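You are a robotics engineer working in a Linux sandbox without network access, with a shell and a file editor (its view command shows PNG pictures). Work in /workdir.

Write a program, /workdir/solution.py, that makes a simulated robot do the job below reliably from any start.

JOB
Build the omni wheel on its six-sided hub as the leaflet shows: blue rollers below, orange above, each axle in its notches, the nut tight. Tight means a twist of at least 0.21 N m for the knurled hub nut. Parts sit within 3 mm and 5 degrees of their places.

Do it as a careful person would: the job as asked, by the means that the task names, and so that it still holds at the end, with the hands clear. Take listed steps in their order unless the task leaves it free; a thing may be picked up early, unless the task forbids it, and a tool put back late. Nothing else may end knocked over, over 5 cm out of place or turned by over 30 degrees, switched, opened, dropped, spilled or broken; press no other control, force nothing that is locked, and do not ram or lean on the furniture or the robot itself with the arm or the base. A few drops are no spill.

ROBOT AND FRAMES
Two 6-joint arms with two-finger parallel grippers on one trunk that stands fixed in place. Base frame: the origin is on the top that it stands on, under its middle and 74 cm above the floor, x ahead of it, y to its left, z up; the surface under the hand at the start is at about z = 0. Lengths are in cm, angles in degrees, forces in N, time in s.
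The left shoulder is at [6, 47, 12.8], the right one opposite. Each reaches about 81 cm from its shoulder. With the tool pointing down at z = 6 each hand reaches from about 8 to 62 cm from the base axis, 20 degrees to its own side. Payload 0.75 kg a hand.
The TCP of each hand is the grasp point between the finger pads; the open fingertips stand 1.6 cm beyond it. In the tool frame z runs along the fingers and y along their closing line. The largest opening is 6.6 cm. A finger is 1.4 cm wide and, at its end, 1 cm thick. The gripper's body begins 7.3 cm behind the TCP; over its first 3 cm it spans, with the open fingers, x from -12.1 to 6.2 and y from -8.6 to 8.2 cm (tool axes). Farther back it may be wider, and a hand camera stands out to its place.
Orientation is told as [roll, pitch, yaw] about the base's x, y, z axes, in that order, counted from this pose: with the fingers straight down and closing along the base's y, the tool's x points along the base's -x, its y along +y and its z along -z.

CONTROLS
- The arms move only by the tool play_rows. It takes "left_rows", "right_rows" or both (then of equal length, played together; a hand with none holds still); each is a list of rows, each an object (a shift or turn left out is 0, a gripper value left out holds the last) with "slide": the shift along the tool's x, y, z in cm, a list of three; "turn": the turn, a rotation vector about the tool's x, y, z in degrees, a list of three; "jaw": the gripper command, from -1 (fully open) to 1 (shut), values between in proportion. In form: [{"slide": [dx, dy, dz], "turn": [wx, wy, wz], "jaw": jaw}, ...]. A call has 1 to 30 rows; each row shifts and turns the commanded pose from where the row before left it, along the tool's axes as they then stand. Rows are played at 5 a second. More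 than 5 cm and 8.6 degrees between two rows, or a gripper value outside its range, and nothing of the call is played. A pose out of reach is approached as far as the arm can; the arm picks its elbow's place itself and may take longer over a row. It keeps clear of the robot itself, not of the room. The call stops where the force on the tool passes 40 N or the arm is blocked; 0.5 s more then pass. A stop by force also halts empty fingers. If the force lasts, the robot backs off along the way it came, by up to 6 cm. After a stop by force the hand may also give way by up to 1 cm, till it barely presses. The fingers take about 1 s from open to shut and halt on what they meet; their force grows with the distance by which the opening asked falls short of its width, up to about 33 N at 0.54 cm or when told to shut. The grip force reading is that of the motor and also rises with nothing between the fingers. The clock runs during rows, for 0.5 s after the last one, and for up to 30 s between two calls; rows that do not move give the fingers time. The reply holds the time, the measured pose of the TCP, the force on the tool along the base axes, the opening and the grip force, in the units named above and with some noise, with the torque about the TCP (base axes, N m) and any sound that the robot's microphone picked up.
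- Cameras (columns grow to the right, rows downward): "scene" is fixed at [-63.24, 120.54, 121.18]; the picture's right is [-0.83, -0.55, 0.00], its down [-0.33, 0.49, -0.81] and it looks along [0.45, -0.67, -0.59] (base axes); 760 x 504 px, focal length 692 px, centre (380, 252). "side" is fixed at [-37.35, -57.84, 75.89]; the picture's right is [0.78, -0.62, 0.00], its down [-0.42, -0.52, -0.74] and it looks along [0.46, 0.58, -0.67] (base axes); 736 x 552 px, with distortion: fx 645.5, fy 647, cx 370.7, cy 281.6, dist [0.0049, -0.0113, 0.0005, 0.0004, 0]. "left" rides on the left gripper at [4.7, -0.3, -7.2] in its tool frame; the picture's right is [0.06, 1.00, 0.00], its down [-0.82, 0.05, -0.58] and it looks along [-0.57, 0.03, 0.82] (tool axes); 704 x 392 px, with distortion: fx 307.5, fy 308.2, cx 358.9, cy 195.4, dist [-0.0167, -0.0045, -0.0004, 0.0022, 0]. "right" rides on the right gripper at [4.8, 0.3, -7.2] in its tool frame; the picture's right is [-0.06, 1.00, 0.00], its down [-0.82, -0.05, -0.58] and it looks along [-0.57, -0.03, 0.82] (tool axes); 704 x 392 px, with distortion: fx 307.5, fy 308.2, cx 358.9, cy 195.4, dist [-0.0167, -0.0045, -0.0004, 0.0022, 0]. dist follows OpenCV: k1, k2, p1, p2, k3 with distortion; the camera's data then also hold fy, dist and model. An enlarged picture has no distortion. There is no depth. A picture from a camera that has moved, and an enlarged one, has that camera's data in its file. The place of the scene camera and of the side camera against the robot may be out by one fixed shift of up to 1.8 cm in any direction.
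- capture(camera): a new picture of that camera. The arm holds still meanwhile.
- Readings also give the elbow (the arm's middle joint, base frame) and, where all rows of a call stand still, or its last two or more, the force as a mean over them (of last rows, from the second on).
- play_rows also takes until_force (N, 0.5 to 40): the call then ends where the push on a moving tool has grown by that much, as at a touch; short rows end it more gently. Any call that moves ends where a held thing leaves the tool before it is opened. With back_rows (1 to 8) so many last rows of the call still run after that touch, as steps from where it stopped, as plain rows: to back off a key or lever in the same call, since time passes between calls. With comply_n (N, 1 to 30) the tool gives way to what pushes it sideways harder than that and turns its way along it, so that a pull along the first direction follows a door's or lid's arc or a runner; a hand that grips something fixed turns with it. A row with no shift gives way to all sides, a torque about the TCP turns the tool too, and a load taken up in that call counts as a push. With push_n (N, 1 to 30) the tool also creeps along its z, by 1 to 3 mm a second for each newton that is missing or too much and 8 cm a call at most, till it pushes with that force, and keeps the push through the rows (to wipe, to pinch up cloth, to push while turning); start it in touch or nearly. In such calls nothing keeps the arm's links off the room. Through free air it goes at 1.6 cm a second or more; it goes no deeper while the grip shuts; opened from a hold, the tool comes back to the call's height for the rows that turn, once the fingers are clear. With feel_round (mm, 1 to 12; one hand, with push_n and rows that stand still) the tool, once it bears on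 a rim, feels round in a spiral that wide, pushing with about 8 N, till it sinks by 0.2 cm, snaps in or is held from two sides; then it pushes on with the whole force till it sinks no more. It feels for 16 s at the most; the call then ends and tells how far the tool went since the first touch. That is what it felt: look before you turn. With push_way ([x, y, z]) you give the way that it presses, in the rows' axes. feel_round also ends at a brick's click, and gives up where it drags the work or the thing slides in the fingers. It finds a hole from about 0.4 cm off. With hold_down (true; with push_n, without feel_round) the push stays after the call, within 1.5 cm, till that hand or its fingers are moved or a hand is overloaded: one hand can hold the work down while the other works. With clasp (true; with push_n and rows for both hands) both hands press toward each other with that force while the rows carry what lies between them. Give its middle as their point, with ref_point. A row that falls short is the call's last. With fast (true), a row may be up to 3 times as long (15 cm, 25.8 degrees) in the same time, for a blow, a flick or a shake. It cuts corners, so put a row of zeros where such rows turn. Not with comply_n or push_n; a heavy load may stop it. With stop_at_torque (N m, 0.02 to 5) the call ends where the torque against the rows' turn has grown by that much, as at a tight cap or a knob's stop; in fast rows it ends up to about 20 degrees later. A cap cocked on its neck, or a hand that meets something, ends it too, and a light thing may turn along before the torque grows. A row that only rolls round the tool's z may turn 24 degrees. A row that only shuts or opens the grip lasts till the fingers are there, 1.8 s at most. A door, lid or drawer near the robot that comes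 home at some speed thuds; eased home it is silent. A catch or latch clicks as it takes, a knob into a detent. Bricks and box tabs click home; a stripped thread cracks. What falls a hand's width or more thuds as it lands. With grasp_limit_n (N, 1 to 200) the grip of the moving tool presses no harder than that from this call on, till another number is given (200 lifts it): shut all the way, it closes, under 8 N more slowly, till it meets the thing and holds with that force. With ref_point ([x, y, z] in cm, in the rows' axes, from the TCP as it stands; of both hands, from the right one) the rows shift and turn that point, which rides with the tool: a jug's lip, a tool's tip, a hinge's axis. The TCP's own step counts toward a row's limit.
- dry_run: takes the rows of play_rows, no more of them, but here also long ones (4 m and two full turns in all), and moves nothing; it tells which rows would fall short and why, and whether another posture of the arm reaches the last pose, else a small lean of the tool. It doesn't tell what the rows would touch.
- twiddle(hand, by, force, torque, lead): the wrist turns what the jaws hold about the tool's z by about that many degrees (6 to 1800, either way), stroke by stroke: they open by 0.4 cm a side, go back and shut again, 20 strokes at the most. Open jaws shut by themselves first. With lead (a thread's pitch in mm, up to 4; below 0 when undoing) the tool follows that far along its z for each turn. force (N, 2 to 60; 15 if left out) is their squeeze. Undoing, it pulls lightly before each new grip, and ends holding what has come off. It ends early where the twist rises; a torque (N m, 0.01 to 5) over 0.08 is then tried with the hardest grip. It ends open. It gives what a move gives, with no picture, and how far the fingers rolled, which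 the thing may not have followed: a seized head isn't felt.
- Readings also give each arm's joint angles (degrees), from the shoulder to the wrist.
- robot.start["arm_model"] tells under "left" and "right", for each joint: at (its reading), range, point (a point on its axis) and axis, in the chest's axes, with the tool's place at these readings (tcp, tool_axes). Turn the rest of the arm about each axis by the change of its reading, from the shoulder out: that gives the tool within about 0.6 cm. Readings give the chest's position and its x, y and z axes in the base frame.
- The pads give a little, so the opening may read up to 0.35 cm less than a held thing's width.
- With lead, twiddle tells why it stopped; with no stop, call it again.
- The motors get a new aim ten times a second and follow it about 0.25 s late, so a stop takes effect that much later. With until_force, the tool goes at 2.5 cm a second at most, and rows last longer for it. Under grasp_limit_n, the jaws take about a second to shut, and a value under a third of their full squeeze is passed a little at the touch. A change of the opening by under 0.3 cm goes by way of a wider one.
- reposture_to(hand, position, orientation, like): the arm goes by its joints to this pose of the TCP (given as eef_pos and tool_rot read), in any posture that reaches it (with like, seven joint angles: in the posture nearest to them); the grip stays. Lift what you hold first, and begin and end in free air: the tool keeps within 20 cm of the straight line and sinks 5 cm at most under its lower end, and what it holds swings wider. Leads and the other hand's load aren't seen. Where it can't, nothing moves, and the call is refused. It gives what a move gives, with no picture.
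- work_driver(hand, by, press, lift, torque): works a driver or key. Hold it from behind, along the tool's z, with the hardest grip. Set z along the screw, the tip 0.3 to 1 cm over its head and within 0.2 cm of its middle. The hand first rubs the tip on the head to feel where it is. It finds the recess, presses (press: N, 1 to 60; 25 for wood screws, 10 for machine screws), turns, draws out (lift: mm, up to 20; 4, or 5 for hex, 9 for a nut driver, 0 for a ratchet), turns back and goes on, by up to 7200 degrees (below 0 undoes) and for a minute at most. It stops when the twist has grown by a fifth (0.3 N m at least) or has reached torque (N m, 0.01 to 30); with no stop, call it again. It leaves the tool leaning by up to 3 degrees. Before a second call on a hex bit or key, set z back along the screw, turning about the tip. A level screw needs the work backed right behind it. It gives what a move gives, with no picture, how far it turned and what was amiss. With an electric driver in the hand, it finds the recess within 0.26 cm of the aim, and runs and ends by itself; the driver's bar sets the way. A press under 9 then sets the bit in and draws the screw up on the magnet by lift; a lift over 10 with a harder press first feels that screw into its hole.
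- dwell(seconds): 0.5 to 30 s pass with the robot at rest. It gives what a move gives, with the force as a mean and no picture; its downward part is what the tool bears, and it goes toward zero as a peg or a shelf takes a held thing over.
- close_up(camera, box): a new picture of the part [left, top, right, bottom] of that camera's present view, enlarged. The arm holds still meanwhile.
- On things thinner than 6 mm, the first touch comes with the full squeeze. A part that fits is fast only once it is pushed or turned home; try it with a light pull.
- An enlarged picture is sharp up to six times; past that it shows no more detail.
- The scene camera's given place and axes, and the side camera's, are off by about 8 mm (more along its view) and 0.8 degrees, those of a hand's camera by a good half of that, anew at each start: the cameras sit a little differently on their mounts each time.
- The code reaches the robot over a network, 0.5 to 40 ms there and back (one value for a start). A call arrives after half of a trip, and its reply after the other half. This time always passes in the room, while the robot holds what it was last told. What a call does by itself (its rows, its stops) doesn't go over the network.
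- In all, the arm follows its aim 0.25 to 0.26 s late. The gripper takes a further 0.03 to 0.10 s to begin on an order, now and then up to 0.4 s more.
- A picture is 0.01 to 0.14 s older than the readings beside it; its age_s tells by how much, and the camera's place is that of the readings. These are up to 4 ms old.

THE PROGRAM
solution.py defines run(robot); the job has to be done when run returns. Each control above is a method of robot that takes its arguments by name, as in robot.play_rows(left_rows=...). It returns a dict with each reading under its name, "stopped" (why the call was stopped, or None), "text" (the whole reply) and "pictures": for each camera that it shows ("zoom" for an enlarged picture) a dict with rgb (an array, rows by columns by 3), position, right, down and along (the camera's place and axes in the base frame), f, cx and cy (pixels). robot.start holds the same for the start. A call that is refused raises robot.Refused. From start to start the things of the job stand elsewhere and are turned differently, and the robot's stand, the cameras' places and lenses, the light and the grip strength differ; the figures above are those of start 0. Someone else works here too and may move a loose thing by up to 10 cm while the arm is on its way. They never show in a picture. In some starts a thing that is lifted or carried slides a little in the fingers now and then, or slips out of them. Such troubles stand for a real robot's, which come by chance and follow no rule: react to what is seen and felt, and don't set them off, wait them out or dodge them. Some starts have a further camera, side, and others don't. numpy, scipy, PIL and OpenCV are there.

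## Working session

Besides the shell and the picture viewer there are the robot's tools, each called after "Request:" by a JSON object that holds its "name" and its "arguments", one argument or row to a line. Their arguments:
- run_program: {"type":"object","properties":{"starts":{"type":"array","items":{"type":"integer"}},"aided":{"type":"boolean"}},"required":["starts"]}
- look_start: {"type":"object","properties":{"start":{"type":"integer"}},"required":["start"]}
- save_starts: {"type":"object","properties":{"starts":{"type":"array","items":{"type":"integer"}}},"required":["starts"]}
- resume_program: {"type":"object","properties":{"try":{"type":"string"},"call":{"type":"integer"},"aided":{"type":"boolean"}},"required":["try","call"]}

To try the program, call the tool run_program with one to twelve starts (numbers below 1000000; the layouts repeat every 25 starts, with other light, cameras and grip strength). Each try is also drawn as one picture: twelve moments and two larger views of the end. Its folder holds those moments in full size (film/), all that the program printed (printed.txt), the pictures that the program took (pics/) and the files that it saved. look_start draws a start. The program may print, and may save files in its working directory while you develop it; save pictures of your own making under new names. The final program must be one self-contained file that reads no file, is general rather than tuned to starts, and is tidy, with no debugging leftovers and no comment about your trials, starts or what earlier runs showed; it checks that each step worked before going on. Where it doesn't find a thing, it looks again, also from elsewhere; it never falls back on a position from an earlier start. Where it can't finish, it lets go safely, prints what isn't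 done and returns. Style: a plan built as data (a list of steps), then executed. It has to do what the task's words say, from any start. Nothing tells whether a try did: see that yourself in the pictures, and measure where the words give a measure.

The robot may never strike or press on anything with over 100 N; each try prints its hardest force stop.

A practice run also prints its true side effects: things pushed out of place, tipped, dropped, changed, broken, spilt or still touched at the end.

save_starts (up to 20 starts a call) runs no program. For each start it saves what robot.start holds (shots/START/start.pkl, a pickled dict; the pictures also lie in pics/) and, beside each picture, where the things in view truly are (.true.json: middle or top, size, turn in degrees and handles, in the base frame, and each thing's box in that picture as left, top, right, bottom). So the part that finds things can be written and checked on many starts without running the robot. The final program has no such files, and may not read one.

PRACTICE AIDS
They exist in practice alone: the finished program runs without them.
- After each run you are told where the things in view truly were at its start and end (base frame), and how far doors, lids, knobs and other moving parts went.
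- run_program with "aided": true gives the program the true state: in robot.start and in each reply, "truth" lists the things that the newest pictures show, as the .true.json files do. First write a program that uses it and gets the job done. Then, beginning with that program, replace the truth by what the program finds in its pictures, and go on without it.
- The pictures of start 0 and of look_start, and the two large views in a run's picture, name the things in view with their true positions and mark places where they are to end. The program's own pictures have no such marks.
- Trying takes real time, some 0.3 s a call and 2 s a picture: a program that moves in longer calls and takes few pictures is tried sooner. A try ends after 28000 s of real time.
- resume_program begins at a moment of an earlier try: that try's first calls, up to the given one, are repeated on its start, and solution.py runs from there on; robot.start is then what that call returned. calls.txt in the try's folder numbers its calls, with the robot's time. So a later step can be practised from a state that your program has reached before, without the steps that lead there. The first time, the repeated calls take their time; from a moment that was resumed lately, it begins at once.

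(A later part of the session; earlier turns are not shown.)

```bash
cd /workdir; cat src/f_sight.py; cat dev/hooks.py; cat dev/full.py
```

```text
# ---------------------------------------------------------------- looking

REACHABLE = np.array([[-9.0, 36.0], [-46.0, 46.0]])
EASEL_LEAN = 0.4
SURE, ENOUGH = 0.74, 0.5
GRIPPER_CORNERS = np.array([[x, side * y, z] for side in (-1, 1) for x, y, z in [
    (-2.6, 8.7, -9.0), (2.6, 8.7, -9.0), (-12.2, 3.0, -9.0), (6.3, 1.3, -8.4), (0, 4.3, 0)]])


class Sight(Belief):
    """Finds the parts with the hands' cameras and keeps the filter up to date."""

    def __init__(self, robot):
        super().__init__(robot)
        self.robot, self.wheel, self.easel = robot, None, None

    def picture(self, hand, points=None, fingers=False):
        """A new picture, enlarged to just hold some base-frame points."""
        lens = self.robot.start['pictures'][hand.side]
        size = np.array(lens['rgb'].shape[1::-1])
        low, high = np.zeros(2), size
        if points is not None:
            seen = carry(inverse(hand.camera), points)
            pixels = lens['f'] * seen[:, :2] / np.maximum(seen[:, 2:], 2) + [lens['cx'], lens['cy']]
            low = np.clip(pixels.min(0), 0, size * 0.75)
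            high = np.clip(pixels.max(0), low + size * 0.25, size)
        box = np.r_[low, high].astype(int).tolist()
        if not hand.just_read:
            hand.read(self.robot.dwell(seconds=0.5))
        view, hand.just_read = View(self.robot.close_up(camera=hand.side, box=box)['pictures']['zoom']), False
        self.allow_for_travel(hand)
        if fingers:
            return view
        return view.without([carry(inverse(hand.true_mount(hand.errors)), body) for body in finger_bodies(hand.opening)])

    def measure_fingers(self, hand):
        """Learn how the camera sits against the fingers."""
        fingers = Thing(HUB, pose(), None)
        fingers.holder = hand
        view = self.picture(hand, carry(hand.at, [[1.6, -5.3, 0], [1.6, 5.3, 0], [-2, 0, -2]]), fingers=True)
        at, _, spread = expected = self.expect(hand, fingers)
        for steps in sorted(itertools.product(range(-2, 3), repeat=3), key=np.linalg.norm):
            guess = nudged(at, np.r_[np.multiply(steps, [0.5, 0.5, 1.0]), 0, 0, 0])
            fit = fit_shape(view, finger_edges(hand.opening), guess, np.linalg.inv(spread), 0.3, anchor=at)
            if fit.score > 0.93:
                self.correct(expected, fit)
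                return True
        return False

    def colour_share(self, view, thing, at, others):
        """How much of a thing's upper face has its colour, where it would lie at a pose in the camera's frame."""
        kind, angle = thing.kind, np.radians(np.arange(0, 360, 60))
        if kind.rolls:
            points = np.array([[x, y, 0.55] for x in (-0.6, 0, 0.6) for y in (-0.35, 0.35)])
        else:
            angle += np.radians(POCKET_YAW.get(kind, 0) + 30)
            height = kind.top + thing.level
            points = np.vstack([np.c_[r * np.cos(angle), r * np.sin(angle), 0 * angle + height]
                                for r in kind.radius * np.array([0.5, 0.65, 0.8, 0.92])])
        pixels = view.pixels(carry(at, points))
        pixels = pixels[view.shows(pixels) & unhidden(points, at, others)]
        if len(pixels) < 3 or (others and thing is self.wheel):
            return 1.0
        usual = np.median(view.tone[..., 1][view.free])
        return has_colour(view.sample(pixels[None]), kind.colour, usual).mean()

    def fit(self, view, thing, guess, spread, reach, anchor=None, others=()):
        """Fit a thing's shape; the score drops where the colour is wrong."""
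        fit = fit_shape(view.tinted() if thing.kind.small else view, thing.shape, guess, np.linalg.inv(spread),
                        reach, others, anchor)
        if fit.count:
            fit.score *= min(1.0, 0.4 + 1.5 * self.colour_share(view, thing, fit.at, others))
        return fit

    def blobs(self, hand, view, kind):
        """Places of small parts, by their colour."""
        mask = (has_colour(view.tone, kind.colour, 0) & view.free).astype(np.uint8)
        mask = cv2.morphologyEx(mask, cv2.MORPH_CLOSE, np.ones((3, 3)))
        for outline in cv2.findContours(mask, cv2.RETR_EXTERNAL, cv2.CHAIN_APPROX_SIMPLE)[0]:
            cv2.drawContours(mask, [outline], 0, 1, -1)
        depth, camera, found = cv2.distanceTransform(mask, cv2.DIST_L2, 5), hand.camera, []
        grid = np.dstack(np.indices(mask.shape)[::-1])
        while depth.max() > 4 and len(found) < 20:
            peak, size = np.array(np.unravel_index(depth.argmax(), depth.shape)[::-1]), depth.max()
            near = np.linalg.norm(grid - peak, axis=2) < 1.8 * size
            ray = camera[:3, :3] @ view.rays(grid[near & (mask > 0)].mean(0))
            depth[near] = 0
            middle = 0 if kind.rolls else kind.top / 2
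            for rest in [kind.rest] + ([self.wheel.height + 0.1] if self.wheel else []):
                distance = (rest + middle - camera[2, 3]) / min(ray[2], -0.2)
                place = camera[:3, 3] + distance * ray - middle * UP
                on_wheel = self.wheel and np.hypot(*(place - self.wheel.at[:3, 3])[:2]) < 5.5
                fitting = 0.5 < size * distance / view.f / (ROLLER_RADIUS if kind.rolls else kind.radius) < 1.5
                if fitting and (rest == kind.rest or on_wheel):
                    found.append(pose(place, turn([0, 0, -90 * hand.sign])))
        return found

    def leads(self, hand, view, thing, middle, reach):
        """Poses within reach of a point at which a picture suggests that a thing lies."""
        kind = thing.kind
        if kind.small:
            found = [at for at in self.blobs(hand, view, kind) if not self.is_fitted(hand, kind, at)]
        else:
            rest = 0.0 if isinstance(thing, Wheel) else kind.rest
            matches = match_outline(view, hand.camera, kind.outline, rest + kind.top + thing.level, middle, reach,
                                    [0] if kind is HUB else np.arange(0, 60, 3))
            found = [flat(x, y, rest, yaw) for score, x, y, yaw in matches if score > 0.6 * matches[0][0]]
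        return [at for at in found if np.hypot(*(at[:2, 3] - middle[:2])) < 1.5 * reach
                and np.all((at[:2, 3] > REACHABLE[:, 0]) & (at[:2, 3] < REACHABLE[:, 1]))
                and self.easel_room(at[None, :3, 3] * [1, 1, 0]) > 0.5]

    def is_fitted(self, hand, kind, at):
        """Whether the line of sight to a place passes through such a part that is on the wheel already."""
        eye = hand.camera[:3, 3]
        fitted = self.wheel.rollers.get(kind, ()) if self.wheel else ()
        places = [carry(self.wheel.at, SEATS[kind][k][:3, 3]) for k in fitted]
        return any(np.linalg.norm(np.cross(place - eye, unit(at[:3, 3] - eye))) < 1.7 for place in places)

    def recognise(self, hand, view, thing, leads, others=()):
        """The best fit that grows from any of the leads, in the camera's frame."""
        kind, best = thing.kind, Fit(pose(), 0.0, 0, None)
        yaws = {180: [0, 18, -18, 36, -36, 54, -54, 72, -72, 90], 20: [0, 7, -7]}.get(kind.period, [0])
        for lead in leads:
            for yaw in ([0, 20, -20] if kind is HUB else yaws):
                guess = inverse(hand.camera) @ lead @ flat(yaw=yaw)
                fit = self.fit(view, thing, guess, spread_about(guess[:3, :3], [1, 1, 1], [3, 3, 10]), 0.4, None, others)
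                best = max(best, fit, key=lambda f: f.score)
                if best.score > SURE and kind is not HUB:
                    return best
        return best

    def track(self, hand, view, thing, others=(), search=0.0):
        """Update the filter from a picture of a thing; with search (cm) it may have moved that far."""
        at, _, spread = expected = self.expect(hand, thing)
        deviations = np.sqrt(np.diag(spread))
        reach = 2.5 * (deviations[:3].max() + np.radians(deviations[3:].max()) * thing.kind.radius)
        fit = self.fit(view, thing, at, spread, np.clip(reach, 0.12, 0.45), at, others)
        if search and (fit.score < SURE or reach > 0.45):
            leads = self.leads(hand, view, thing, thing.place[:3, 3], search)
            found = self.recognise(hand, view, thing, leads, others)
            if found.score > max(fit.score + 0.03, ENOUGH):
                guess = thing.kind.nearest_like(found.at, at)
                miss = gap(guess, at)
                if miss @ np.linalg.solve(spread + np.diag(np.repeat([0.05, 1.0], 3) ** 2), miss) > 30:
                    thing.at = nudged(thing.at, np.kron(np.eye(2), hand.camera[:3, :3]) @ miss * [1, 1, 0, 0, 0, 1])
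                    self.loosen(thing, [1, 1, 0.2], [0.3, 0.3, 8])
                    at, _, spread = expected = self.expect(hand, thing)
                fit = self.fit(view, thing, guess, spread, 0.15, at, others)
        if fit.score < ENOUGH:
            return None
        self.correct(expected, fit)
        return fit

    def against_post(self, view, kind, at, level):
        """How far a plate at a pose in the camera's frame lies above its level, and is turned on the post."""
        guess = at @ flat(z=-level)
        prior = np.linalg.inv(spread_about(guess[:3, :3], [0.03, 0.03, 0.4], [0.4, 0.4, 5]))
        fit = max((fit_shape(view, SHAPES['post'], guess @ flat(z=-drop), prior, 0.15, [(kind.shape, at)], guess)
                   for drop in (0, 0.25, 0.5)), key=lambda f: f.score)
        off = inverse(fit.at) @ guess
        return off[2, 3] if fit.score > 0.35 else np.inf, yaw_of(off)

    def roller_is_home(self, view, kind, seat, wheel_at):
        """Whether a picture shows both ends of a roller's axle down in the notches of a seat."""
        guess = wheel_at @ seat
        spread = spread_about(guess[:3, :3], [0.12, 0.12, 0.15], [1, 3, 3])
        fit = self.fit(view, Thing(kind, pose(), None), guess, spread, 0.25, others=[(self.wheel.bare, wheel_at)])
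        ends = carry(inverse(guess) @ fit.at, [[-1.55, 0, 0], [1.55, 0, 0]])
        return fit.score > 0.6 and np.all(np.abs(ends[:, 1:]) < [0.2, 0.25])

    def in_camera(self, hand, thing):
        return thing.shape, inverse(hand.camera) @ thing.place

    def measure_easel(self, hand, view):
        """Find the leaflet's lower edge: the line ahead at which the table's wood ends."""
        across, ahead = np.meshgrid(np.arange(-11, 11, 0.25), np.arange(18, 44, 0.2))
        warmth = (view.tone[..., 0] - view.tone[..., 2]) / (view.tone[..., 0] + view.tone[..., 2] + 30)
        best = 0.03
        for yaw in range(-25, 26, 2):
            points = np.dstack([ahead - across * np.tan(np.radians(yaw)), across, 0 * ahead])
            pixels = view.pixels(carry(inverse(hand.camera), points))
            shown = view.shows(pixels.reshape(-1, 2)).reshape(ahead.shape)
            values = view.sample(pixels, warmth)
            drops = (np.clip(values[:-3] - values[3:], -0.15, 0.15) * (shown[:-3] & shown[3:])).mean(1)
            if drops.max() > best:
                best, self.easel = drops.max(), flat(ahead[drops.argmax() + 1, 0], 0, 0, yaw)
        return self.easel is not None

    def easel_room(self, points):
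        """How far the nearest of some points stays in front of the leaflet."""
        if self.easel is None:
            return 99.0
        x, y, z = carry(inverse(self.easel), points).T
        return np.min(np.where(np.abs(y) < 33, EASEL_LEAN * z - x, 99.0))


# ================= dev hooks
import pickle,time,traceback,os,glob
from PIL import Image
np.set_printoptions(precision=2,suppress=True,linewidth=190)
class D: n=0;calls=0;log=None;truth={};view=None;im=None;clock=0;robot=None
def say(*a):
    if D.log is None: D.log=open('log.txt','w')
    print('[%d c%d t%.0f]'%(D.n,D.calls,D.clock),*a,file=D.log,flush=True)
class Spy:
    def __init__(s,r): s.r=r;s.start=r.start;s.Refused=r.Refused;s.keep(r.start)
    def keep(s,r):
        D.clock=r.get('clock',D.clock)
        if r.get('truth'): D.truth=r['truth']
    def __getattr__(s,n):
        def f(**k):
            D.calls+=1;r=getattr(s.r,n)(**k);s.keep(r)
            if r.get('stopped') or (n!='dry_run' and 'short' in r['text']): say('!!',n,r['stopped'] or [l for l in r['text'].split('\n') if 'short' in l])
            if 'sound' in r['text'] or 'hear' in r['text']: say('sound',[l for l in r['text'].split('\n') if 'sound' in l or 'hear' in l])
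            return r
        return f
def flush():
    if D.im is not None: Image.fromarray(D.im).save('p%03d.jpg'%D.n,quality=85);D.im=None
def wrapm(cls,name):
    def deco(f):
        old=getattr(cls,name);setattr(cls,name,lambda *a,**k:f(old,*a,**k))
    return deco
@wrapm(Sight,'picture')
def _(old,s,hand,*a,**k):
    flush();v=old(s,hand,*a,**k);D.n+=1;D.im=(255*(v.rgb/255.)**.75).astype(np.uint8);D.view=v;return v
@wrapm(Belief,'correct')
def _(old,s,e,fit):
    say('   fit %.2f n%d inn'%(fit.score,fit.count),gap(fit.at,e[0]),'sd',np.sqrt(np.diag(e[2]))[[0,1,2,5]]);old(s,e,fit)
    rows=getattr(fit,'rows',None)
    if rows is not None:
        for p in D.view.pixels(carry(fit.at,rows[::2,:3])): cv2.circle(D.im,tuple(np.round(p).astype(int)),0,(255,0,255),-1)
_fs=fit_shape
def fit_shape(view,shape,guess,prior,reach=.3,others=(),anchor=None):
    f=_fs(view,shape,guess,prior,reach,others,anchor)
    if f.count: f.rows=LAST[0]
    return f
LAST=[None];_ve=visible_edges
def visible_edges(*a):
    LAST[0]=_ve(*a);return LAST[0]
@wrapm(Sight,'fit')
def _(old,s,view,thing,*a,**k):
    f=old(s,view,thing,*a,**k);D.scores=getattr(D,'scores',[])+[round(f.score,2)];return f
for _n in ('track','recognise','inspect','survey','grasp','see_both','measure_fingers','measure_easel'):
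    def mk(n):
        @wrapm(Builder,n)
        def _(old,s,hand,*a,**k):
            D.scores=[];t=time.process_time();r=old(s,hand,*a,**k)
            th=[x for x in a if isinstance(x,Thing)]
            if n in('track','recognise'): say('  ',n,'wheel' if th[0] is s.wheel else th[0].kind.name,bool(r) if n=='track' else '',np.array(D.scores),'%.1fs'%(time.process_time()-t))
            if n=='inspect': say(n,th[0].kind.name,r,th[0].at[:3,3],'%.1f'%yaw_of(th[0].at))
            if n=='survey': say(n,{k.name:[at[:2,3].round(1).tolist() for at in v] for k,v in s.sightings.items()})
            if n=='grasp': say(n,th[0].kind.name,'w',hand.opening,'in hand',th[0].at[:3,3])
            if n=='see_both': say(n,'in hand',s.part.at[:3,3],'w',hand.opening,'wheel',s.wheel.at[:3,3],'%.1f'%yaw_of(s.wheel.at))
            if n=='measure_easel': say(n,r and s.easel[:2,3],r and yaw_of(s.easel))
            return r
    mk(_n)
@wrapm(Builder,'offset')
def _(old,s,seat):
    r=old(s,seat);say('OFFSET',r);return r
@wrapm(Sight,'against_post')
def _(old,s,*a):
    global fit_shape
    keep=fit_shape;fs=[]
    def fit_shape(*a):
        fs.append(keep(*a));return fs[-1]
    r=old(s,*a);fit_shape=keep;f=max(fs,key=lambda f:f.score);say('TWIST',np.array(r),np.array([x.score for x in fs]),f.count)
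    if f.count:
        for p in D.view.pixels(carry(f.at,f.rows[:,:3])): cv2.circle(D.im,tuple(np.round(p).astype(int)),0,(0,255,0),-1)
    return r
@wrapm(Hand,'move')
def _(old,h,*t,**k):
    old(h,*t,**k);say(' move',h.side[0],t[-1][:3,3].round(1),'yaw %.0f'%wrap(yaw_of(t[-1])-180),'miss',gap(h.at,t[-1])[:3])
def truth_line():
    hub=[t for t in D.truth if 'sided' in t['name']]
    if hub:
        c=np.array(hub[0]['centre']);say('TRUTH hub',c,hub[0]['yaw'],hub[0]['tilt'],[(t['name'][:3],'r%.1f'%np.hypot(*(t['centre']-c)[:2]),t['centre'][2],t['yaw'],t['tilt']) for t in D.truth if t is not hub[0] and np.hypot(*(t['centre']-c)[:2])<7])
@wrapm(Sight,'roller_is_home')
def _(old,s,view,kind,seat,wheel_at):
    keep=s.fit;fs=[]
    def fit(*a,**k):
        fs.append(keep(*a,**k));return fs[-1]
    s.fit=fit;r=old(s,view,kind,seat,wheel_at);del s.fit;f=max(fs,key=lambda f:f.score)
    e=carry(inverse(wheel_at@seat)@f.at,[[-1.55,0,0],[1.55,0,0]])
    say('HOME',bool(r),'%.2f'%f.score,f.count,'x %.2f'%e[:,0].mean(),'y',e[:,1],'z',e[:,2])
    if f.count:
        for p in D.view.pixels(carry(f.at,f.rows[:,:3])): cv2.circle(D.im,tuple(np.round(p).astype(int)),0,(0,255,0) if r else (255,0,0),-1)
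    return r
@wrapm(Builder,'see_nut')
def _(old,s,hand,yaw):
    D.scores=[];r=old(s,hand,yaw);say('NUT left %.3f'%r,'wheel yaw %.1f'%yaw_of(s.wheel.at),np.array(D.scores));return r
import io
@wrapm(Builder,'move_wheel')
def _(old,s,hand,goal):
    say('NOTE move wheel',s.wheel.at[:2,3],'%.1f'%yaw_of(s.wheel.at),'->',goal[:2,3],'%.1f'%yaw_of(goal));old(s,hand,goal);say('NOTE moved',s.wheel.at[:3,3],'%.1f'%yaw_of(s.wheel.at),{k.name:v for k,v in s.wheel.rollers.items()});truth_line()
class PK(pickle.Pickler):
    def persistent_id(s,o):
        if isinstance(o,Spy): return 'robot'
        if isinstance(o,(Kind,type)):
            for n,v in globals().items():
                if v is o: return 'g:'+n
        if isinstance(o,(Group,Prism)):
            for n,v in SHAPES.items():
                if v is o: return 's:'+n
        if isinstance(o,Screen): return 'none'
class UPK(pickle.Unpickler):
    def persistent_load(s,p):
        return D.robot if p=='robot' else None if p=='none' else globals()[p[2:]] if p[0]=='g' else SHAPES[p[2:]]
def snapshot(b):
    with open('state%04d.pkl'%D.calls,'wb') as f:
        st=dict(b.robot.start);st['pictures']={k:dict(v,rgb=np.broadcast_to(np.uint8(0),v['rgb'].shape)) for k,v in st['pictures'].items() if k in('left','right')}
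        PK(f).dump((b,st,D.calls))
def restore(robot,f):
    b,robot.start,D.calls=UPK(open(f,'rb')).load()
    r=robot.dwell(seconds=.5)
    for h in b.hands: h.read(r)
    if b.wheel: b.wheel.rebuild()
    return b
_attempt=attempt
def attempt(robot,name,action,*arguments):
    say('STEP',name,arguments[0].side if arguments else '','cpu %.0f'%time.process_time())
    if arguments and isinstance(action.__self__,Builder): snapshot(action.__self__)
    def act(*a):
        try: action(*a)
        except Exception as e:
            say('Trouble',name,repr(e),'|',' < '.join('%s:%d'%(f.name,f.lineno) for f in traceback.extract_tb(e.__traceback__)[::-1] if f.name not in('_','<lambda>','act')));raise
    r=_attempt(robot,name,act,*arguments);truth_line();return r
_run=run;_Builder=Builder
def run(robot):
    global Builder
    D.robot=robot=Spy(robot)
    if RESUME: Builder=lambda r:(globals().__setitem__('Builder',_Builder),restore(r,RESUME))[1]
    try: _run(robot)
    finally: flush();say('END cpu %.0f'%time.process_time())
RESUME=None
@wrapm(Builder,'lower_roller')
def _(old,s,hand,seat,leaning):
    r=old(s,hand,seat,leaning);say('LEAN %.0f'%(180-tilt_of(hand.at)),bool(r),hand.load.kind.name[:4],'dir %.0f'%wrap(yaw_of(s.wheel.at@seat)-90),'hub',s.wheel.at[:2,3]);return r
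```

```bash
cd /workdir; cat src/g_handling.py
```

```text
# ---------------------------------------------------------------- handling

CRUISE = 10.5
NATURAL_YAW = -90.0
# x, y (to the hand's own side), z, yaw, pitch of the poses from which the table is searched
OUTLOOKS = [(16, 28, 20, -90, 20), (6, 25, 20, -90, 20), (17, 8, 20, -90, 20), (11, 16, 22, -90, 20),
            (23, 26, 24, -100, 20), (0, 24, 22, -100, 25), (17, 34, 22, -170, 15), (18, 14, 24, -170, 15),
            (19, -8, 22, -120, 15)]
OVER_TRAY, OVER_MIDDLE = OUTLOOKS[0], OUTLOOKS[2]
FACING_EASEL = (13, 3, 20, -10, 0)
PARKED = (20, 34, 20, -50, 0)
# lean about the axle and pitch about the closing line with which a roller may be taken
ROLLER_TILTS = list(itertools.product((0, 8, -8, 14, -14, 20, -20), (0, 9, -9, 15, -15, 21, -21)))


def own_side(hand, x, y, z, yaw, pitch):
    return pointing_down(x, y * hand.sign, z, yaw * hand.sign, pitch)


def unnatural(hand, at):
    """How far a hand pose's yaw is from the one that suits that arm best."""
    return abs(wrap(yaw_of(at) - 180 - NATURAL_YAW * hand.sign))


def apart(a, b):
    """The level distance between two poses."""
    return np.linalg.norm((a - b)[:2, 3])


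class Handler(Sight):
    """Moves the hands, and finds, takes and carries parts."""

    def __init__(self, robot):
        super().__init__(robot)
        self.sightings, self.failed_grips, self.part, self.taken_at = {}, [], None, None

    # ---- getting about

    def way_to(self, hand, target, then=()):
        """Waypoints over everything on the table to a pose from which others can be reached, or None."""
        if min(self.easel_room(carry(at, GRIPPER_CORNERS)) for at in (target, *then)) < 0.6:
            return None
        here = hand.at
        near_wheel = self.wheel and min(apart(at, self.wheel.at) for at in (here, target)) < 10
        hop = apart(here, target) < 5 and min(here[2, 3], target[2, 3]) > (8 if near_wheel else 5)
        lift, drop = ([hand.above(at, CRUISE)] if at[2, 3] < CRUISE - 1 else [] for at in (here, target))
        before, after = (pose([18, 17 * hand.sign, CRUISE + 3], at[:3, :3]) for at in (here, target))
        ways = [[]] * int(hop) + [lift + via + drop for via in ([], [before], [after], [before, after])]
        return next((way + [target] for way in ways if hand.can_reach(way + [target, *then])), None)

    def try_travel(self, hand, targets, opening=None):
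        """Go to the first of the targets that can be reached, if any can."""
        way = next(filter(None, (self.way_to(hand, target) for target in targets)), None)
        if way:
            hand.move(*way, last_pace=2.5, opening=opening)
        return bool(way)

    def travel(self, hand, targets, opening=None):
        if not self.try_travel(hand, targets, opening):
            raise OutOfReach('no way leads there')

    def park(self, hand):
        if not hand.aligned:
            hand.align_command()
        x, y = hand.at[:2, 3]
        if x > 26:
            back = pose((24 - x, -np.clip(y * hand.sign - 34, 0, 12) * hand.sign, 1))
            hand.move(back @ hand.at, last_pace=3.0)
        if apart(hand.at, own_side(hand, *PARKED)) > 3:
            self.travel(hand, [own_side(hand, *PARKED)])

    def take_turn(self, hand):
        """Get the other hand out of the way and this one ready."""
        self.park(next(other for other in self.hands if other is not hand))
        if not hand.aligned:
            hand.align_command()

    # ---- finding

    def survey(self, hand, outlook, things):
        """Look from high up and note where things like these may lie."""
        if not self.try_travel(hand, [own_side(hand, *outlook)], FULL_OPENING):
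            return
        view = self.picture(hand)
        middle = hand.at[:3, 3] + 4 * hand.camera[:3, 2] * [1, 1, 0]
        for thing in things:
            leads = self.leads(hand, view, thing, middle, 20)
            if leads and not thing.kind.small:
                fit = self.recognise(hand, view, thing, leads)
                place = hand.camera @ fit.at
                nearest = min(leads, key=lambda at: apart(at, place))
                leads = [flat(*nearest[:3, 3], yaw_of(place))] if fit.score > ENOUGH else []
            known = self.sightings.get(thing.kind, [])
            self.sightings[thing.kind] = leads + [at for at in known if all(apart(at, lead) > 2.5 for lead in leads)]

    def viewpoints(self, hand, thing, at, yaws=(0, -35, 35, -70)):
        """Poses from which a thing at a pose is seen well."""
        top = at[2, 3] + (STUD_TOP if thing is self.wheel else thing.kind.top) + thing.kind.radius / 3
        back = pose((0.5 if thing.kind.small else 3.0, 0, 0))
        for rise, yaw, pitch in itertools.product((3.5, 8), yaws, (0, 14, -14)):
            yield pointing_down(*at[:2, 3], top + rise, (NATURAL_YAW + yaw) * hand.sign, pitch) @ back

    def inspect(self, hand, thing, at):
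        """Look closely for a thing near a pose, and take it into the filter if it is there."""
        if not self.try_travel(hand, self.viewpoints(hand, thing, at), FULL_OPENING):
            return False
        thing.at, thing.holder = at, None
        view = self.picture(hand, thing.bounds(2.0))
        others = [self.in_camera(hand, self.wheel)] if self.wheel and thing is not self.wheel else []
        leads = sorted(self.leads(hand, view, thing, at[:3, 3], 2.5), key=lambda lead: apart(lead, at))
        fit = self.recognise(hand, view, thing, leads[:3], others)
        if fit.score < ENOUGH:
            return False
        found = thing.kind.nearest_like(hand.camera @ fit.at, at)
        rests = (0.0,) if thing is self.wheel else (thing.kind.rest, thing.kind.rest - TRAY_FLOOR)
        rest = min(rests, key=lambda height: abs(height - found[2, 3]))
        if thing.kind.small or tilt_of(found) > 7 or abs(found[2, 3] - rest) > 2:
            thing.at = found
            self.adopt(thing, [1, 1, 0.3], [3, 3, 8])
        else:
            thing.at = flat(*found[:2, 3], rest if hand.calibrated else rests[0], yaw_of(found))
            self.adopt(thing, [2, 2, 0.1], [0.2, 0.2, 8])
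        expected = self.expect(hand, thing)
        guess = thing.kind.nearest_like(fit.at, expected[0])
        self.correct(expected, self.fit(view, thing, guess, expected[2], 0.15, expected[0], others))
        return True

    def find(self, hand, thing):
        """Bring a hand over a thing: first where it was last seen, then after looking round."""
        for outlook in [None] + OUTLOOKS:
            if outlook:
                self.survey(hand, outlook, [thing])
            leads = self.sightings.get(thing.kind, [])
            leads.sort(key=lambda at: apart(at, self.wheel.at if self.wheel else flat(16, 0)))
            while leads:
                if self.inspect(hand, thing, leads.pop(0)):
                    return
        raise Trouble('the %s is nowhere to be seen' % thing.kind.name)

    def look_round(self, hand, thing, yaws):
        """See a thing from several sides, which tells the arm's errors."""
        for yaw in yaws:
            if self.try_travel(hand, [next(self.viewpoints(hand, thing, thing.at, [yaw]))]):
                if not self.track(hand, self.picture(hand, thing.bounds(1.5)), thing, search=2.5):
                    raise Trouble('the %s was lost from sight' % thing.kind.name)

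    def lose_wheel(self):
        self.wheel.stands_well = False
        raise Trouble('the wheel is no longer where it was')

    def visit_wheel(self, hand):
        """Bring a hand over the wheel and see that it is still there."""
        self.take_turn(hand)
        if not self.inspect(hand, self.wheel, self.wheel.at):
            self.lose_wheel()

    def try_to_see_wheel(self, hand, screens=(), turned=1.5):
        """Measure the wheel from where the hand is; gives the picture and the wheel's pose in it, or None.

        screens are (shape, pose) pairs in the wheel's frame that may hide some of it."""
        wheel = self.wheel
        self.loosen(wheel, [0.15, 0.15, 0.02], [0.2, 0.2, turned])
        view = self.picture(hand, np.vstack([wheel.bounds(0.8), carry(wheel.at, 1.1 * STUD_TOP * UP)]))
        at = self.in_camera(hand, wheel)[1]
        fit = self.track(hand, view, wheel, [(shape, at @ place) for shape, place in screens], search=2.0)
        return fit and (view, fit.at)

    def see_wheel(self, hand, screens=(), turned=1.5):
        return self.try_to_see_wheel(hand, screens, turned) or self.lose_wheel()

    # ---- gripping

    def grips(self, hand, thing, goal):
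        """Ways to hold a thing on its way to a goal, best first: (hand pose in its frame, opening before, width)."""
        kind, found = thing.kind, []
        if thing is self.wheel:
            for yaw in range(0, 360, 20):
                at = pointing_down(0, 0, NECK_TOP + 0.3, yaw) @ pose(-hand.roll_axis)
                found.append((max(unnatural(hand, end @ at) for end in (thing.at, goal)), at, 2.6, 2 * STUD_RADIUS))
        elif kind.rolls:
            level = inverse(thing.at) @ kind.nearest_like(thing.at, flat(yaw=yaw_of(thing.at)))
            for (lean, pitch), flip, opening in itertools.product(ROLLER_TILTS, (0, 180), (3.3, 2.8)):
                at = level @ pose(axes=turn([0, 0, flip]) @ FINGERS_DOWN @ turn([0, pitch, 0]) @ turn([lean, 0, 0]))
                cost = abs(lean) + 3 * abs(pitch) + unnatural(hand, thing.at @ at) / 2.5
                if opening > 3 or apart(thing.at, self.wheel.at) < 8:
                    found.append((cost - 30 * opening, at @ pose((0, 0, 0.36)), opening, 2 * ROLLER_RADIUS))
        elif kind is NUT:
            for yaw, pitch in itertools.product(range(0, 360, 20), (0, 12, -12)):
                at = pointing_down(0, 0, 0.45, yaw, pitch) @ pose(-hand.roll_axis)
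                found.append((unnatural(hand, thing.at @ at) + 20 * abs(pitch), at, 4.6, 2 * NUT_RADIUS))
        else:
            opening = 4.1 if kind is STAR and apart(thing.at, self.wheel.at) < 1 else 5.5
            for yaw, pitch in itertools.product(range(0, 360, 60), (0, 10, -10)):
                at = pointing_down(0, 0, max(kind.top - 0.95, 0.3), yaw + 90 + POCKET_YAW[kind], pitch)
                found.append((unnatural(hand, thing.at @ at) + 8 * abs(pitch), at, opening, 3.6))
        found.sort(key=lambda grip: (self.failures_like(thing.at @ grip[1]), grip[0]))
        return [grip[1:] for grip in found]

    def failures_like(self, at):
        """How often the fingers have failed to get hold at about this pose."""
        return sum(np.all(np.abs(gap(at, failed)) < [1, 1, 1, 10, 10, 10]) for failed in self.failed_grips)

    def meets_wheel(self, at, opening):
        """Whether a finger at a hand pose would meet the post, a plate or a fitted roller."""
        rises = np.arange(-0.1, 6, 0.5)
        fingers = np.vstack([np.c_[0 * rises + x, side * (opening / 2 + inset + slope * rises), -rises]
                             for x in (-0.7, 0, 0.7) for side in (-1, 1)
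                             for inset, slope in ((0, 0.09), (0.5, 0.15), (1.0, 0), (0.15, 0.44))])
        points = carry(inverse(self.wheel.at) @ at, fingers)
        post = np.interp(points[:, 2], [POST_TOP, NECK_TOP, STUD_TOP], [1.05, 0.6, 0.6], right=0)
        return np.any(np.hypot(*points[:, :2].T) < post) or np.any(self.wheel.shape.holds(points))

    def grasp(self, hand, thing, goal=None):
        """Close the fingers on a thing that the hand is over, so that it can be taken straight to a goal."""
        name, on_wheel = thing.kind.name, apart(thing.at, self.wheel.at) < 6
        clear = thing.kind.top + 1.2 if thing.kind.rolls else 2.0
        for room, (grip, opening, width) in itertools.product((0.9, 0.3), self.grips(hand, thing, goal)):
            target = thing.at @ grip
            if thing.kind.small and self.meets_wheel(target, opening):
                continue
            over = raised(target, max(clear + 1.5, STUD_TOP + 1.5 - target[2, 3] if on_wheel else 0))
            way = self.way_to(hand, over, hand.leeway(target, room) + ([] if goal is None else hand.leeway(goal @ grip)))
            if way:
                break
        else:
            raise OutOfReach('the %s cannot be reached' % name)
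        hand.move(*way, raised(target, clear), last_pace=1.0, opening=opening)
        others = [self.in_camera(hand, self.wheel)] if thing.kind is not self.wheel.kind else []
        if not self.track(hand, self.picture(hand, thing.bounds(0.4)), thing, others):
            raise Trouble('the %s is no longer where it was' % name)
        self.failed_grips.append(target)
        if not hand.land(thing.at @ grip, 1.5, 0.2, 0.14, 6):
            raise Trouble('the fingers do not get round the %s' % name)
        before = hand.at
        hand.open_to(0.0)
        if not -0.55 < hand.opening - width < 0.7:
            raise Trouble('the fingers closed to %.1f cm on the %s' % (hand.opening, name))
        self.failed_grips.pop()
        if not on_wheel or thing is self.wheel:
            self.taken_at = before
        hand.load, hand.width = thing, hand.opening
        thing.at, thing.holder = inverse(before) @ thing.at, hand
        thing.at[1, 3] = 0
        self.adopt(thing, [0.12, 0.12, 0.12], [3, 3, 3])

    def pick(self, hand, kind):
        self.part = Thing(kind, pose(), self.PART)
        self.find(hand, self.part)
        self.grasp(hand, self.part)
        hand.move(raised(hand.at, 2.5), last_pace=1.2)
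        self.check_hold(hand)
        return self.part

    def check_hold(self, hand):
        if hand.has_lost_load:
            raise Trouble('the %s has slipped out of the fingers' % hand.load.kind.name)

    def release(self, hand):
        """Count what the hand holds as lying where it is."""
        thing, hand.load = hand.load, None
        thing.at, thing.holder = thing.place, None
        self.adopt(thing, [0.15, 0.15, 0.2], [3, 3, 3])

    def let_go(self, hand, slack, height):
        """Open by some slack, back out along the fingers, rise to a height and open fully."""
        if hand.load:
            self.release(hand)
        hand.open_to(hand.opening + slack)
        back = hand.at @ BACK_OUT
        if not hand.is_easy(back):
            back = hand.above(hand.at, back[2, 3])
        hand.move(back, hand.above(back, max(height, back[2, 3])), pace=1.0, last_pace=2.5)
        hand.open_to(FULL_OPENING)

    def put_back(self, hand):
        """Lay what the hand holds where it was taken from."""
        thing = hand.load
        self.travel(hand, [raised(self.taken_at, 2.0)])
        hand.move(raised(self.taken_at, 0.1), last_pace=0.5, free=False)
        self.let_go(hand, 1.0, CRUISE)
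        self.sightings.setdefault(thing.kind, []).append(thing.kind.nearest_like(thing.at, flat(yaw=yaw_of(thing.at))))

    def empty_hands(self):
        """Get both hands empty and up in free air."""
        for hand in self.hands:
            if hand.load and hand.has_lost_load:
                self.release(hand)
            if hand.load:
                hand.move(hand.above(hand.at, max(CRUISE, hand.at[2, 3])), last_pace=1.0)
                self.take_turn(hand)
                self.put_back(hand)
            elif hand.at[2, 3] < CRUISE - 1:
                self.let_go(hand, 0.45, CRUISE)

    # ---- carrying to the wheel

    def aim(self, hand, seat):
        """The hand pose that puts what it holds at a pose."""
        held = hand.load.at
        if hand.load.kind.rolls:
            held = hand.load.kind.nearest_like(held, pose(axes=np.c_[held[:3, 0], held[:3, 1], -UP]))
        return seat @ inverse(held)

    def carry_over(self, hand, options, rise):
        """Bring the held part over the first of some poses on the wheel that can be reached; gives its index."""
        for index, option in enumerate(options):
            target = self.aim(hand, self.wheel.at @ option)
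            way = self.way_to(hand, raised(target, rise), hand.leeway(target))
            if way:
                hand.move(*way, last_pace=1.5)
                self.see_both(hand)
                return index
        raise OutOfReach('the %s cannot be brought to its place' % self.part.kind.name)

    def see_part(self, hand, view, others=()):
        """Measure how the held part sits in the fingers."""
        self.check_hold(hand)
        for shift, spin in ((0.06, 1.5), (0.4, 10)):
            self.loosen(self.part, [shift] * 3, [spin] * 3)
            fit = self.track(hand, view, self.part, others)
            if fit:
                return fit
        raise Trouble('the %s does not sit in the fingers as it did' % self.part.kind.name)

    def see_both(self, hand):
        """Measure the held part and the wheel under it."""
        part, wheel = self.part, self.wheel
        view = self.picture(hand, np.vstack([part.bounds(0.3), wheel.bounds(0.3)]))
        self.see_part(hand, view, [self.in_camera(hand, wheel)])
        self.loosen(wheel, [0.05, 0.05, 0.02], [0.2, 0.2, 0.7])
        if not self.track(hand, view, wheel, [self.in_camera(hand, part)], search=2.0):
            self.lose_wheel()

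    def offset(self, seat):
        """How the part lies against a seat on the wheel, in the seat's axes."""
        at = inverse(self.wheel.at @ seat) @ self.part.place
        return gap(self.part.kind.nearest_like(at, pose()), pose())
```

```bash
cd /workdir; cat src/h_job.py src/i_plan.py
```

```text
# ---------------------------------------------------------------- the steps of the job

# room that the leaning hands need between the hub and the robot's pole, and between it and the leaflet
POLE_ROOM, EASEL_ROOM = 16.2, 11.8
# how far to either side of the robot's middle both arms work well
SIDE_ROOM = 1.5
# pushes on the nut (N), which keep the hub from turning on the table
RUNNING_PUSH, TIGHTENING_PUSH = 14.0, 35.0
# twists asked for in turn (N m), all well over the 0.21 that makes the nut tight
TWISTS = (0.38, 0.34, 0.31)


class Builder(Handler):
    """Builds the wheel. checked holds the kinds of parts that have been seen to be in place."""

    def __init__(self, robot):
        super().__init__(robot)
        self.checked, self.nut_height, self.tight = set(), None, False

    def get_ready(self, hand, plate, *others):
        """Let a hand learn its errors and see what lies on its side."""
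        for each in self.hands:
            if not each.aligned:
                each.align_command()
        if hand.at[0, 3] > 26:
            self.park(hand)
        for outlook in OUTLOOKS:
            if self.try_travel(hand, [own_side(hand, *outlook)], FULL_OPENING) and self.measure_fingers(hand):
                break
        else:
            raise Trouble('the camera does not make out the fingers')
        self.survey(hand, OVER_TRAY, [Thing(kind, pose(), None) for kind in (plate, *others)])
        thing = Thing(plate, pose(), self.PART)
        self.find(hand, thing)
        self.look_round(hand, thing, (-50, 50, 0))
        hand.calibrated, self.sightings[plate] = True, [thing.at]
        self.park(hand)

    def stand_wheel(self, hand):
        """Find the hub, with whatever is on it, and see that the hands will have room all round it."""
        self.take_turn(hand)
        if self.easel is None:
            self.travel(hand, [own_side(hand, *FACING_EASEL)])
            self.measure_easel(hand, self.picture(hand))
        wheel = self.wheel or Wheel(self.WHEEL)
        self.survey(hand, OVER_MIDDLE, [wheel])
        self.wheel = wheel
        self.find(hand, wheel)
        self.look_round(hand, wheel, (-35,))
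        x, y = wheel.at[:2, 3]
        farthest = max(x + self.easel_room(wheel.at[None, :3, 3]) - EASEL_ROOM, POLE_ROOM)
        has_room = POLE_ROOM - 0.3 < x < farthest + 0.3 and abs(y) < SIDE_ROOM + 1.5
        if not has_room and self.nut_height is None:
            self.move_wheel(hand, flat(min((POLE_ROOM + farthest) / 2, POLE_ROOM + 2),
                                       np.clip(y, -SIDE_ROOM, SIDE_ROOM), 0, yaw_of(wheel.at)))
        elif wheel.kind in ROLLERS_OF:
            self.count_rollers(hand, ROLLERS_OF[wheel.kind])
        wheel.stands_well = True

    def move_wheel(self, hand, goal):
        """Take the wheel by its stud, lift it just off the table and stand it at another pose."""
        wheel = self.wheel
        self.grasp(hand, wheel, goal)
        target = self.aim(hand, goal)
        hand.move(raised(hand.at, 0.7), raised(target, 0.7), target, pace=1.0, last_pace=0.3, free=False)
        self.let_go(hand, 1.5, CRUISE)
        self.visit_wheel(hand)
        if wheel.kind in ROLLERS_OF:
            self.count_rollers(hand, ROLLERS_OF[wheel.kind])

    # ---- carriers and cover

    def see_on_post(self, hand, seat):
        """How far the held plate is above its seat, and how far it is turned on the post.

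        The cover hides the post's flats, so its turn is reckoned from that of the carrier under it."""
        view = self.picture(hand, np.vstack([self.part.bounds(0.5), carry(self.wheel.at, STUD_TOP * UP)]))
        at = self.see_part(hand, view).at
        height, twist = self.against_post(view, self.part.kind, at, seat[2, 3])
        return height, self.offset(seat)[5] + self.wheel.twist if self.part.kind is STAR else twist

    def leave_plate(self, hand, seat, twist):
        """Turn the held plate square to the post and let it go."""
        for _ in range(3):
            if abs(twist) > 0.8:
                hand.roll(twist + 0.3 * np.sign(twist))
                twist = self.see_on_post(hand, seat)[1]
        self.wheel.at = nudged(self.wheel.at, self.offset(seat) * [0, 0, 0, 0, 0, 1])
        self.release(hand)

    def put_plate(self, hand, kind):
        """Slide a carrier or the cover down the post."""
        wheel, seat = self.wheel, flat(z=self.wheel.height)
        self.visit_wheel(hand)
        self.pick(hand, kind)
        turns = sorted((flat(yaw=60 * k - wheel.twist / 2) for k in range(6)),
                       key=lambda turned: unnatural(hand, self.aim(hand, wheel.at @ turned)))
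        turned = turns[self.carry_over(hand, [seat @ turned for turned in turns], STUD_TOP + 1.0 - wheel.height)]
        for _ in range(4):
            entry = self.aim(hand, wheel.at @ flat(z=NECK_TOP + 0.35) @ turned)
            hand.land(entry, 1.5, 0.12, 0.25)
            hand.move(self.aim(hand, wheel.at @ raised(seat, 0.05) @ turned), last_pace=0.6, free=False)
            height, twist = self.see_on_post(hand, seat)
            if height < 0.35:
                break
            hand.move(raised(entry, 2.0))
            self.see_both(hand)
        else:
            self.checked -= {BLUE if kind is MIDDLE else ORANGE}
            raise Trouble('the %s does not go down the post' % kind.name)
        self.leave_plate(hand, seat, twist)
        wheel.plates.append(kind)
        wheel.rebuild()
        self.let_go(hand, 0.45 if kind is STAR else 1.9, CRUISE)

    def settle_plate(self, hand, kind):
        """See that the uppermost plate is down and square to the post; turn it, or take it off, if not."""
        wheel, seat = self.wheel, flat(z=self.wheel.level)
        self.take_turn(hand)
        for limit in (1.8, 2.4, 3.0, 4.5):
            for yaw in (0, -50, 50):
                self.travel(hand, self.viewpoints(hand, wheel, wheel.at, (yaw, 0)), FULL_OPENING)
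                view, at = self.see_wheel(hand)
                height, wheel.twist = self.against_post(view, kind, at @ seat, wheel.level)
                if height < 0.25:
                    break
            if height < 0.25 and (kind is STAR or abs(wheel.twist) < limit):
                return self.checked.add(kind)
            self.part = Thing(kind, wheel.at @ seat, self.PART)
            self.adopt(self.part, [0.1, 0.1, 0.3], [1, 1, 1])
            self.grasp(hand, self.part)
            if height >= 0.25:
                wheel.plates.pop()
                wheel.rebuild()
                self.checked -= {BLUE if kind is MIDDLE else ORANGE}
                raise Trouble('the %s is not down on its seat' % kind.name)
            self.leave_plate(hand, seat, self.see_on_post(hand, seat)[1])
            self.let_go(hand, 0.45 if kind is STAR else 1.9, CRUISE)
        raise Trouble('the %s does not stay square to the post' % kind.name)

    # ---- rollers

    def count_rollers(self, hand, kind, numbers=range(6), yaws=(0, -50, 50, -90)):
        """Look at some seats from several sides (None: from where the hand is) until their rollers are seen home."""
        wheel, numbers, home = self.wheel, set(numbers), set()
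        laid, seen = wheel.rollers[kind] & numbers, False
        for yaw in yaws:
            viewpoints = () if yaw is None else self.viewpoints(hand, wheel, wheel.at, (yaw, yaw / 2))
            sight = (yaw is None or self.try_travel(hand, viewpoints, FULL_OPENING)) and self.try_to_see_wheel(hand)
            if sight:
                seen, (view, at) = True, sight
                home |= {k for k in numbers - home if self.roller_is_home(view, kind, SEATS[kind][k], at)}
                wheel.twist = self.against_post(view, wheel.kind, at @ flat(z=wheel.level), wheel.level)[1]
                if len(home) >= len(laid):
                    break
        if not seen:
            self.lose_wheel()
        wheel.rollers[kind] = wheel.rollers[kind] - numbers | home
        wheel.rebuild()
        if len(home) < len(laid):
            self.sightings.setdefault(kind, []).extend(wheel.at @ SEATS[kind][k] for k in laid - home)
            raise Trouble('a %s is not in its notches' % kind.name)

    def check_rollers(self, hand, kind):
        self.take_turn(hand)
        self.count_rollers(hand, kind)
        self.checked.add(kind)

    def leanings(self, kind, leans):
        """(seat number, lean, pose) for a roller in each free seat, rolled so that the hand leans outward."""
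        return [(k, lean, SEATS[kind][k] @ pose(axes=turn([lean, 0, 0]) @ turn([0, 0, flip])))
                for k in set(range(6)) - self.wheel.rollers[kind] for flip in (0, 180) for lean in leans]

    def turn_wheel(self, hand, kind):
        """Turn the free seats toward the hand's shoulder."""
        wheel = self.wheel
        self.visit_wheel(hand)
        free = np.mean([at[:3, 3] for _, _, at in self.leanings(kind, [0])], 0)
        shoulder = carry(inverse(wheel.at), hand.chain.points[0])
        angle = wrap(np.degrees(np.arctan2(*shoulder[1::-1]) - np.arctan2(*free[1::-1])))
        self.move_wheel(hand, wheel.at @ flat(yaw=np.clip(angle, -130, 130)))

    def put_roller(self, hand, kind):
        """Lay a roller's axle into a pair of free notches, the hand leaning outward to clear the carrier."""
        wheel = self.wheel
        self.take_turn(hand)
        targets = [wheel.at @ at @ pointing_down(0, 0, 0, 0) for _, _, at in self.leanings(kind, [14])]
        if not any(self.way_to(hand, raised(target, 3.0), hand.leeway(target)) for target in targets):
            self.turn_wheel(hand, kind)
        self.pick(hand, kind)
        options = sorted(self.leanings(kind, (18, 13, 8)),
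                         key=lambda option: unnatural(hand, self.aim(hand, wheel.at @ option[2])) - 10 * option[1])
        try:
            number, _, leaning = options[self.carry_over(hand, [option[2] for option in options], 3.0)]
            if not any(self.lower_roller(hand, SEATS[kind][number], leaning) for _ in range(8)):
                raise OutOfReach('the %s does not go into its notches' % kind.name)
        except OutOfReach:
            self.empty_hands()
            self.turn_wheel(hand, kind)
            raise
        wheel.rollers[kind].add(number)
        wheel.rebuild()
        self.let_go(hand, 0.6, hand.at[2, 3] + 6.0)
        self.count_rollers(hand, kind, [number], (None, 0, -50, 50))

    def lower_roller(self, hand, seat, leaning):
        """Bring the held roller down to just over its notches, by stages; False where it comes out askew."""
        wheel = self.wheel
        corners = carry(self.aim(hand, leaning), [[x, y, 0] for x in (-0.7, 0.7) for y in (-2.05, 2.05)])
        rise = max(0.3, wheel.height + 0.15 - corners[np.hypot(*corners[:, :2].T) < ORBIT, 2].min())
        hover = self.aim(hand, wheel.at @ raised(leaning, 1.6))
        hand.move(raised(hover, 1.2))
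        hand.land(hover, 1.2, 0.08, 0.35)
        self.see_both(hand)
        off = self.offset(seat)
        if np.any(np.abs(off[[0, 1, 5]]) > [0.1, 0.14, 3.5]):
            return False
        hand.sink(off[2] - 0.95)
        off = self.offset(seat)
        if np.any(np.abs(off[:3] - [0, 0, 0.95]) > [0.17, 0.2, 0.22]):
            return False
        hand.sink(off[2] - rise)
        self.see_both(hand)
        return np.all(np.abs(self.offset(seat) - [0, 0, rise, 0, 0, 0]) < [0.16, 0.13, 0.25, 90, 5, 4])

    # ---- the nut

    def over_stud(self, hand, height, yaw):
        """The hand pose with the wrist's roll axis on the stud."""
        place = carry(self.wheel.at, height * UP)
        return pointing_down(*place, NATURAL_YAW * hand.sign + yaw) @ pose(-hand.roll_axis)

    def free_stroke(self, hand):
        """How far the wrist can turn over the stud, half to either side of its natural yaw."""
        for stroke in (240, 200, 160, 120, 80):
            poses = [self.over_stud(hand, STUD_TOP - 0.3, yaw) for yaw in np.linspace(stroke, -stroke, 9) / 2]
            if self.way_to(hand, raised(poses[0], 3.0), poses):
                return stroke
        raise Trouble('the hand has no room over the stud')

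    def start_nut(self, hand):
        """Set the nut on the stud and give it its first turn."""
        wheel, seat = self.wheel, flat(z=STUD_TOP)
        self.visit_wheel(hand)
        stroke = min(self.free_stroke(hand), 120)
        self.pick(hand, NUT)
        turned = flat(yaw=yaw_of(self.over_stud(hand, 0, stroke / 2)) - yaw_of(self.aim(hand, wheel.at)))
        self.carry_over(hand, [seat @ turned], 2.0)
        for _ in range(8):
            hover = self.aim(hand, wheel.at @ raised(seat, 0.5) @ turned)
            hand.move(raised(hover, 1.2))
            hand.land(hover, 1.2, 0.07, 0.25)
            self.see_both(hand)
            if np.hypot(*self.offset(seat)[:2]) < 0.11:
                hand.sink(self.offset(seat)[2] + 0.5)
                self.see_both(hand)
                if self.offset(seat)[2] < -0.25:
                    break
        else:
            raise Trouble('the nut does not go on the stud')
        self.release(hand)
        self.nut_height = STUD_TOP - 0.5
        hand.press(7)
        hand.roll(stroke)
        hand.press(0)
        self.let_go(hand, 1.6, CRUISE)

    def see_nut(self, hand, yaw):
        """Look at the nut on the stud; gives how far it is above the cover."""
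        hand.move(raised(hand.at, 1.0), self.over_stud(hand, self.nut_height + NUT_HEIGHT + 1.8, yaw),
                  pace=1.5, last_pace=1.5, opening=5.2)
        view, at = self.see_wheel(hand, [(NUT.shape, flat(z=self.nut_height))], turned=8)
        spread = spread_about(at[:3, :3], [0.05, 0.05, 0.2], [1, 1, 5])
        fit = max((self.fit(view, Thing(NUT, pose(), None), at @ flat(z=self.nut_height - 0.04, yaw=spin), spread, 0.15)
                   for spin in (0, 5, 10, 15)), key=lambda f: f.score)
        if fit.score < ENOUGH:
            raise Trouble('the nut is not seen on the stud')
        self.nut_height = (inverse(at) @ fit.at)[2, 3]
        return self.nut_height - self.wheel.height

    def rub_nut(self, hand, yaw, push, angle, **options):
        """Press both fingertips on top of the nut and turn it by friction; the push holds the hub still."""
        hand.open_to(2.0)
        hand.land(self.over_stud(hand, self.nut_height + NUT_HEIGHT + 0.3, yaw), 1.2, 0.1, 0.25)
        hand.sink(0.6)
        hand.press(push)
        hand.roll(angle, **options)
        hand.press(0)

    def run_nut_down(self, hand):
        self.visit_wheel(hand)
        stroke, before = self.free_stroke(hand), np.inf
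        for _ in range(8 + 3000 // stroke):
            left = self.see_nut(hand, stroke / 2)
            if left < 0.055 or before - 0.015 < left < 0.14:
                return self.checked.add(NUT)
            self.rub_nut(hand, stroke / 2, RUNNING_PUSH, np.clip((left - 0.02) / THREAD_PITCH * 360, 80, stroke))
            before = left
        raise Trouble('the nut does not run down the thread')

    def tighten_nut(self, hand):
        """Turn the nut until the wrist is stopped by the twist, and see that it is down on the cover."""
        self.visit_wheel(hand)
        for twist in TWISTS:
            self.see_nut(hand, 35)
            try:
                self.rub_nut(hand, 35, TIGHTENING_PUSH, 50, pace=2.7, stop_at_torque=twist)
            except Stopped as stop:
                self.tight = self.see_nut(hand, 0) < 0.14 and 'torque grew' in str(stop)
                hand.align_command()
                if self.tight:
                    return
        raise Trouble('the nut does not take the twist')


# ---------------------------------------------------------------- the plan

Step = collections.namedtuple('Step', 'name hands action arguments is_done')


def make_plan(job):
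    """The steps in the leaflet's order. Each lists the hands that try it in turn, and tells when it is done."""
    left, right = job.hands
    lefts, rights = (left, left, left, right) * 2, (right, right, right, left) * 2

    def plate_steps(hands, kind):
        return [Step('put on the ' + kind.name, hands, job.put_plate, [kind],
                     lambda: job.wheel and kind in job.wheel.plates),
                Step('settle the ' + kind.name, hands, job.settle_plate, [kind], lambda: kind in job.checked)]

    def roller_steps(hands, kind):
        return [Step('lay in %s %d' % (kind.name, count), hands, job.put_roller, [kind],
                     lambda count=count: job.wheel and len(job.wheel.rollers[kind]) >= count)
                for count in range(1, 7)] + [
                Step('check the %ss' % kind.name, hands, job.check_rollers, [kind], lambda: kind in job.checked)]

    return [
        Step('ready the left hand', [left] * 5, job.get_ready, [LOWER, BLUE, NUT], lambda: left.calibrated),
        Step('ready the right hand', [right] * 5, job.get_ready, [MIDDLE, STAR, ORANGE], lambda: right.calibrated),
        Step('stand the hub clear', [left, right] * 4, job.stand_wheel, [],
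             lambda: job.wheel and job.wheel.stands_well),
        *plate_steps(lefts, LOWER),
        *roller_steps(lefts, BLUE),
        *plate_steps(rights, MIDDLE),
        *roller_steps(rights, ORANGE),
        *plate_steps(rights, STAR),
        Step('start the nut', lefts, job.start_nut, [], lambda: job.nut_height is not None),
        Step('run the nut down', lefts, job.run_nut_down, [], lambda: NUT in job.checked),
        Step('tighten the nut', lefts[:4], job.tighten_nut, [], lambda: job.tight),
    ]


def attempt(robot, name, action, *arguments):
    """Run an action; if it goes wrong, say so and give False."""
    try:
        action(*arguments)
    except (Trouble, robot.Refused, np.linalg.LinAlgError) as trouble:
        print('%s: %s' % (name, trouble))
        return False
    return True


def execute(robot, job, plan):
    """Always take the first step that is not done, until none is left or one has failed too often."""
    failures = collections.Counter()
    while True:
        step = next((step for step in plan if not step.is_done()), None)
        if step is None or failures[step.name] == len(step.hands):
            return
        hand = step.hands[failures[step.name]]
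        if not attempt(robot, step.name, step.action, hand, *step.arguments):
            failures[step.name] += 1
            if not any(attempt(robot, 'empty the hands', job.empty_hands) for _ in range(3)):
                return


def run(robot):
    job = Builder(robot)
    plan = make_plan(job)
    execute(robot, job, plan)
    for hand in job.hands:
        attempt(robot, 'park the %s hand' % hand.side, job.park, hand)
    missing = [step.name for step in plan if not step.is_done()]
    print('Not done: %s.' % '; '.join(missing) if missing else 'The wheel is built and its nut is tight.')
```

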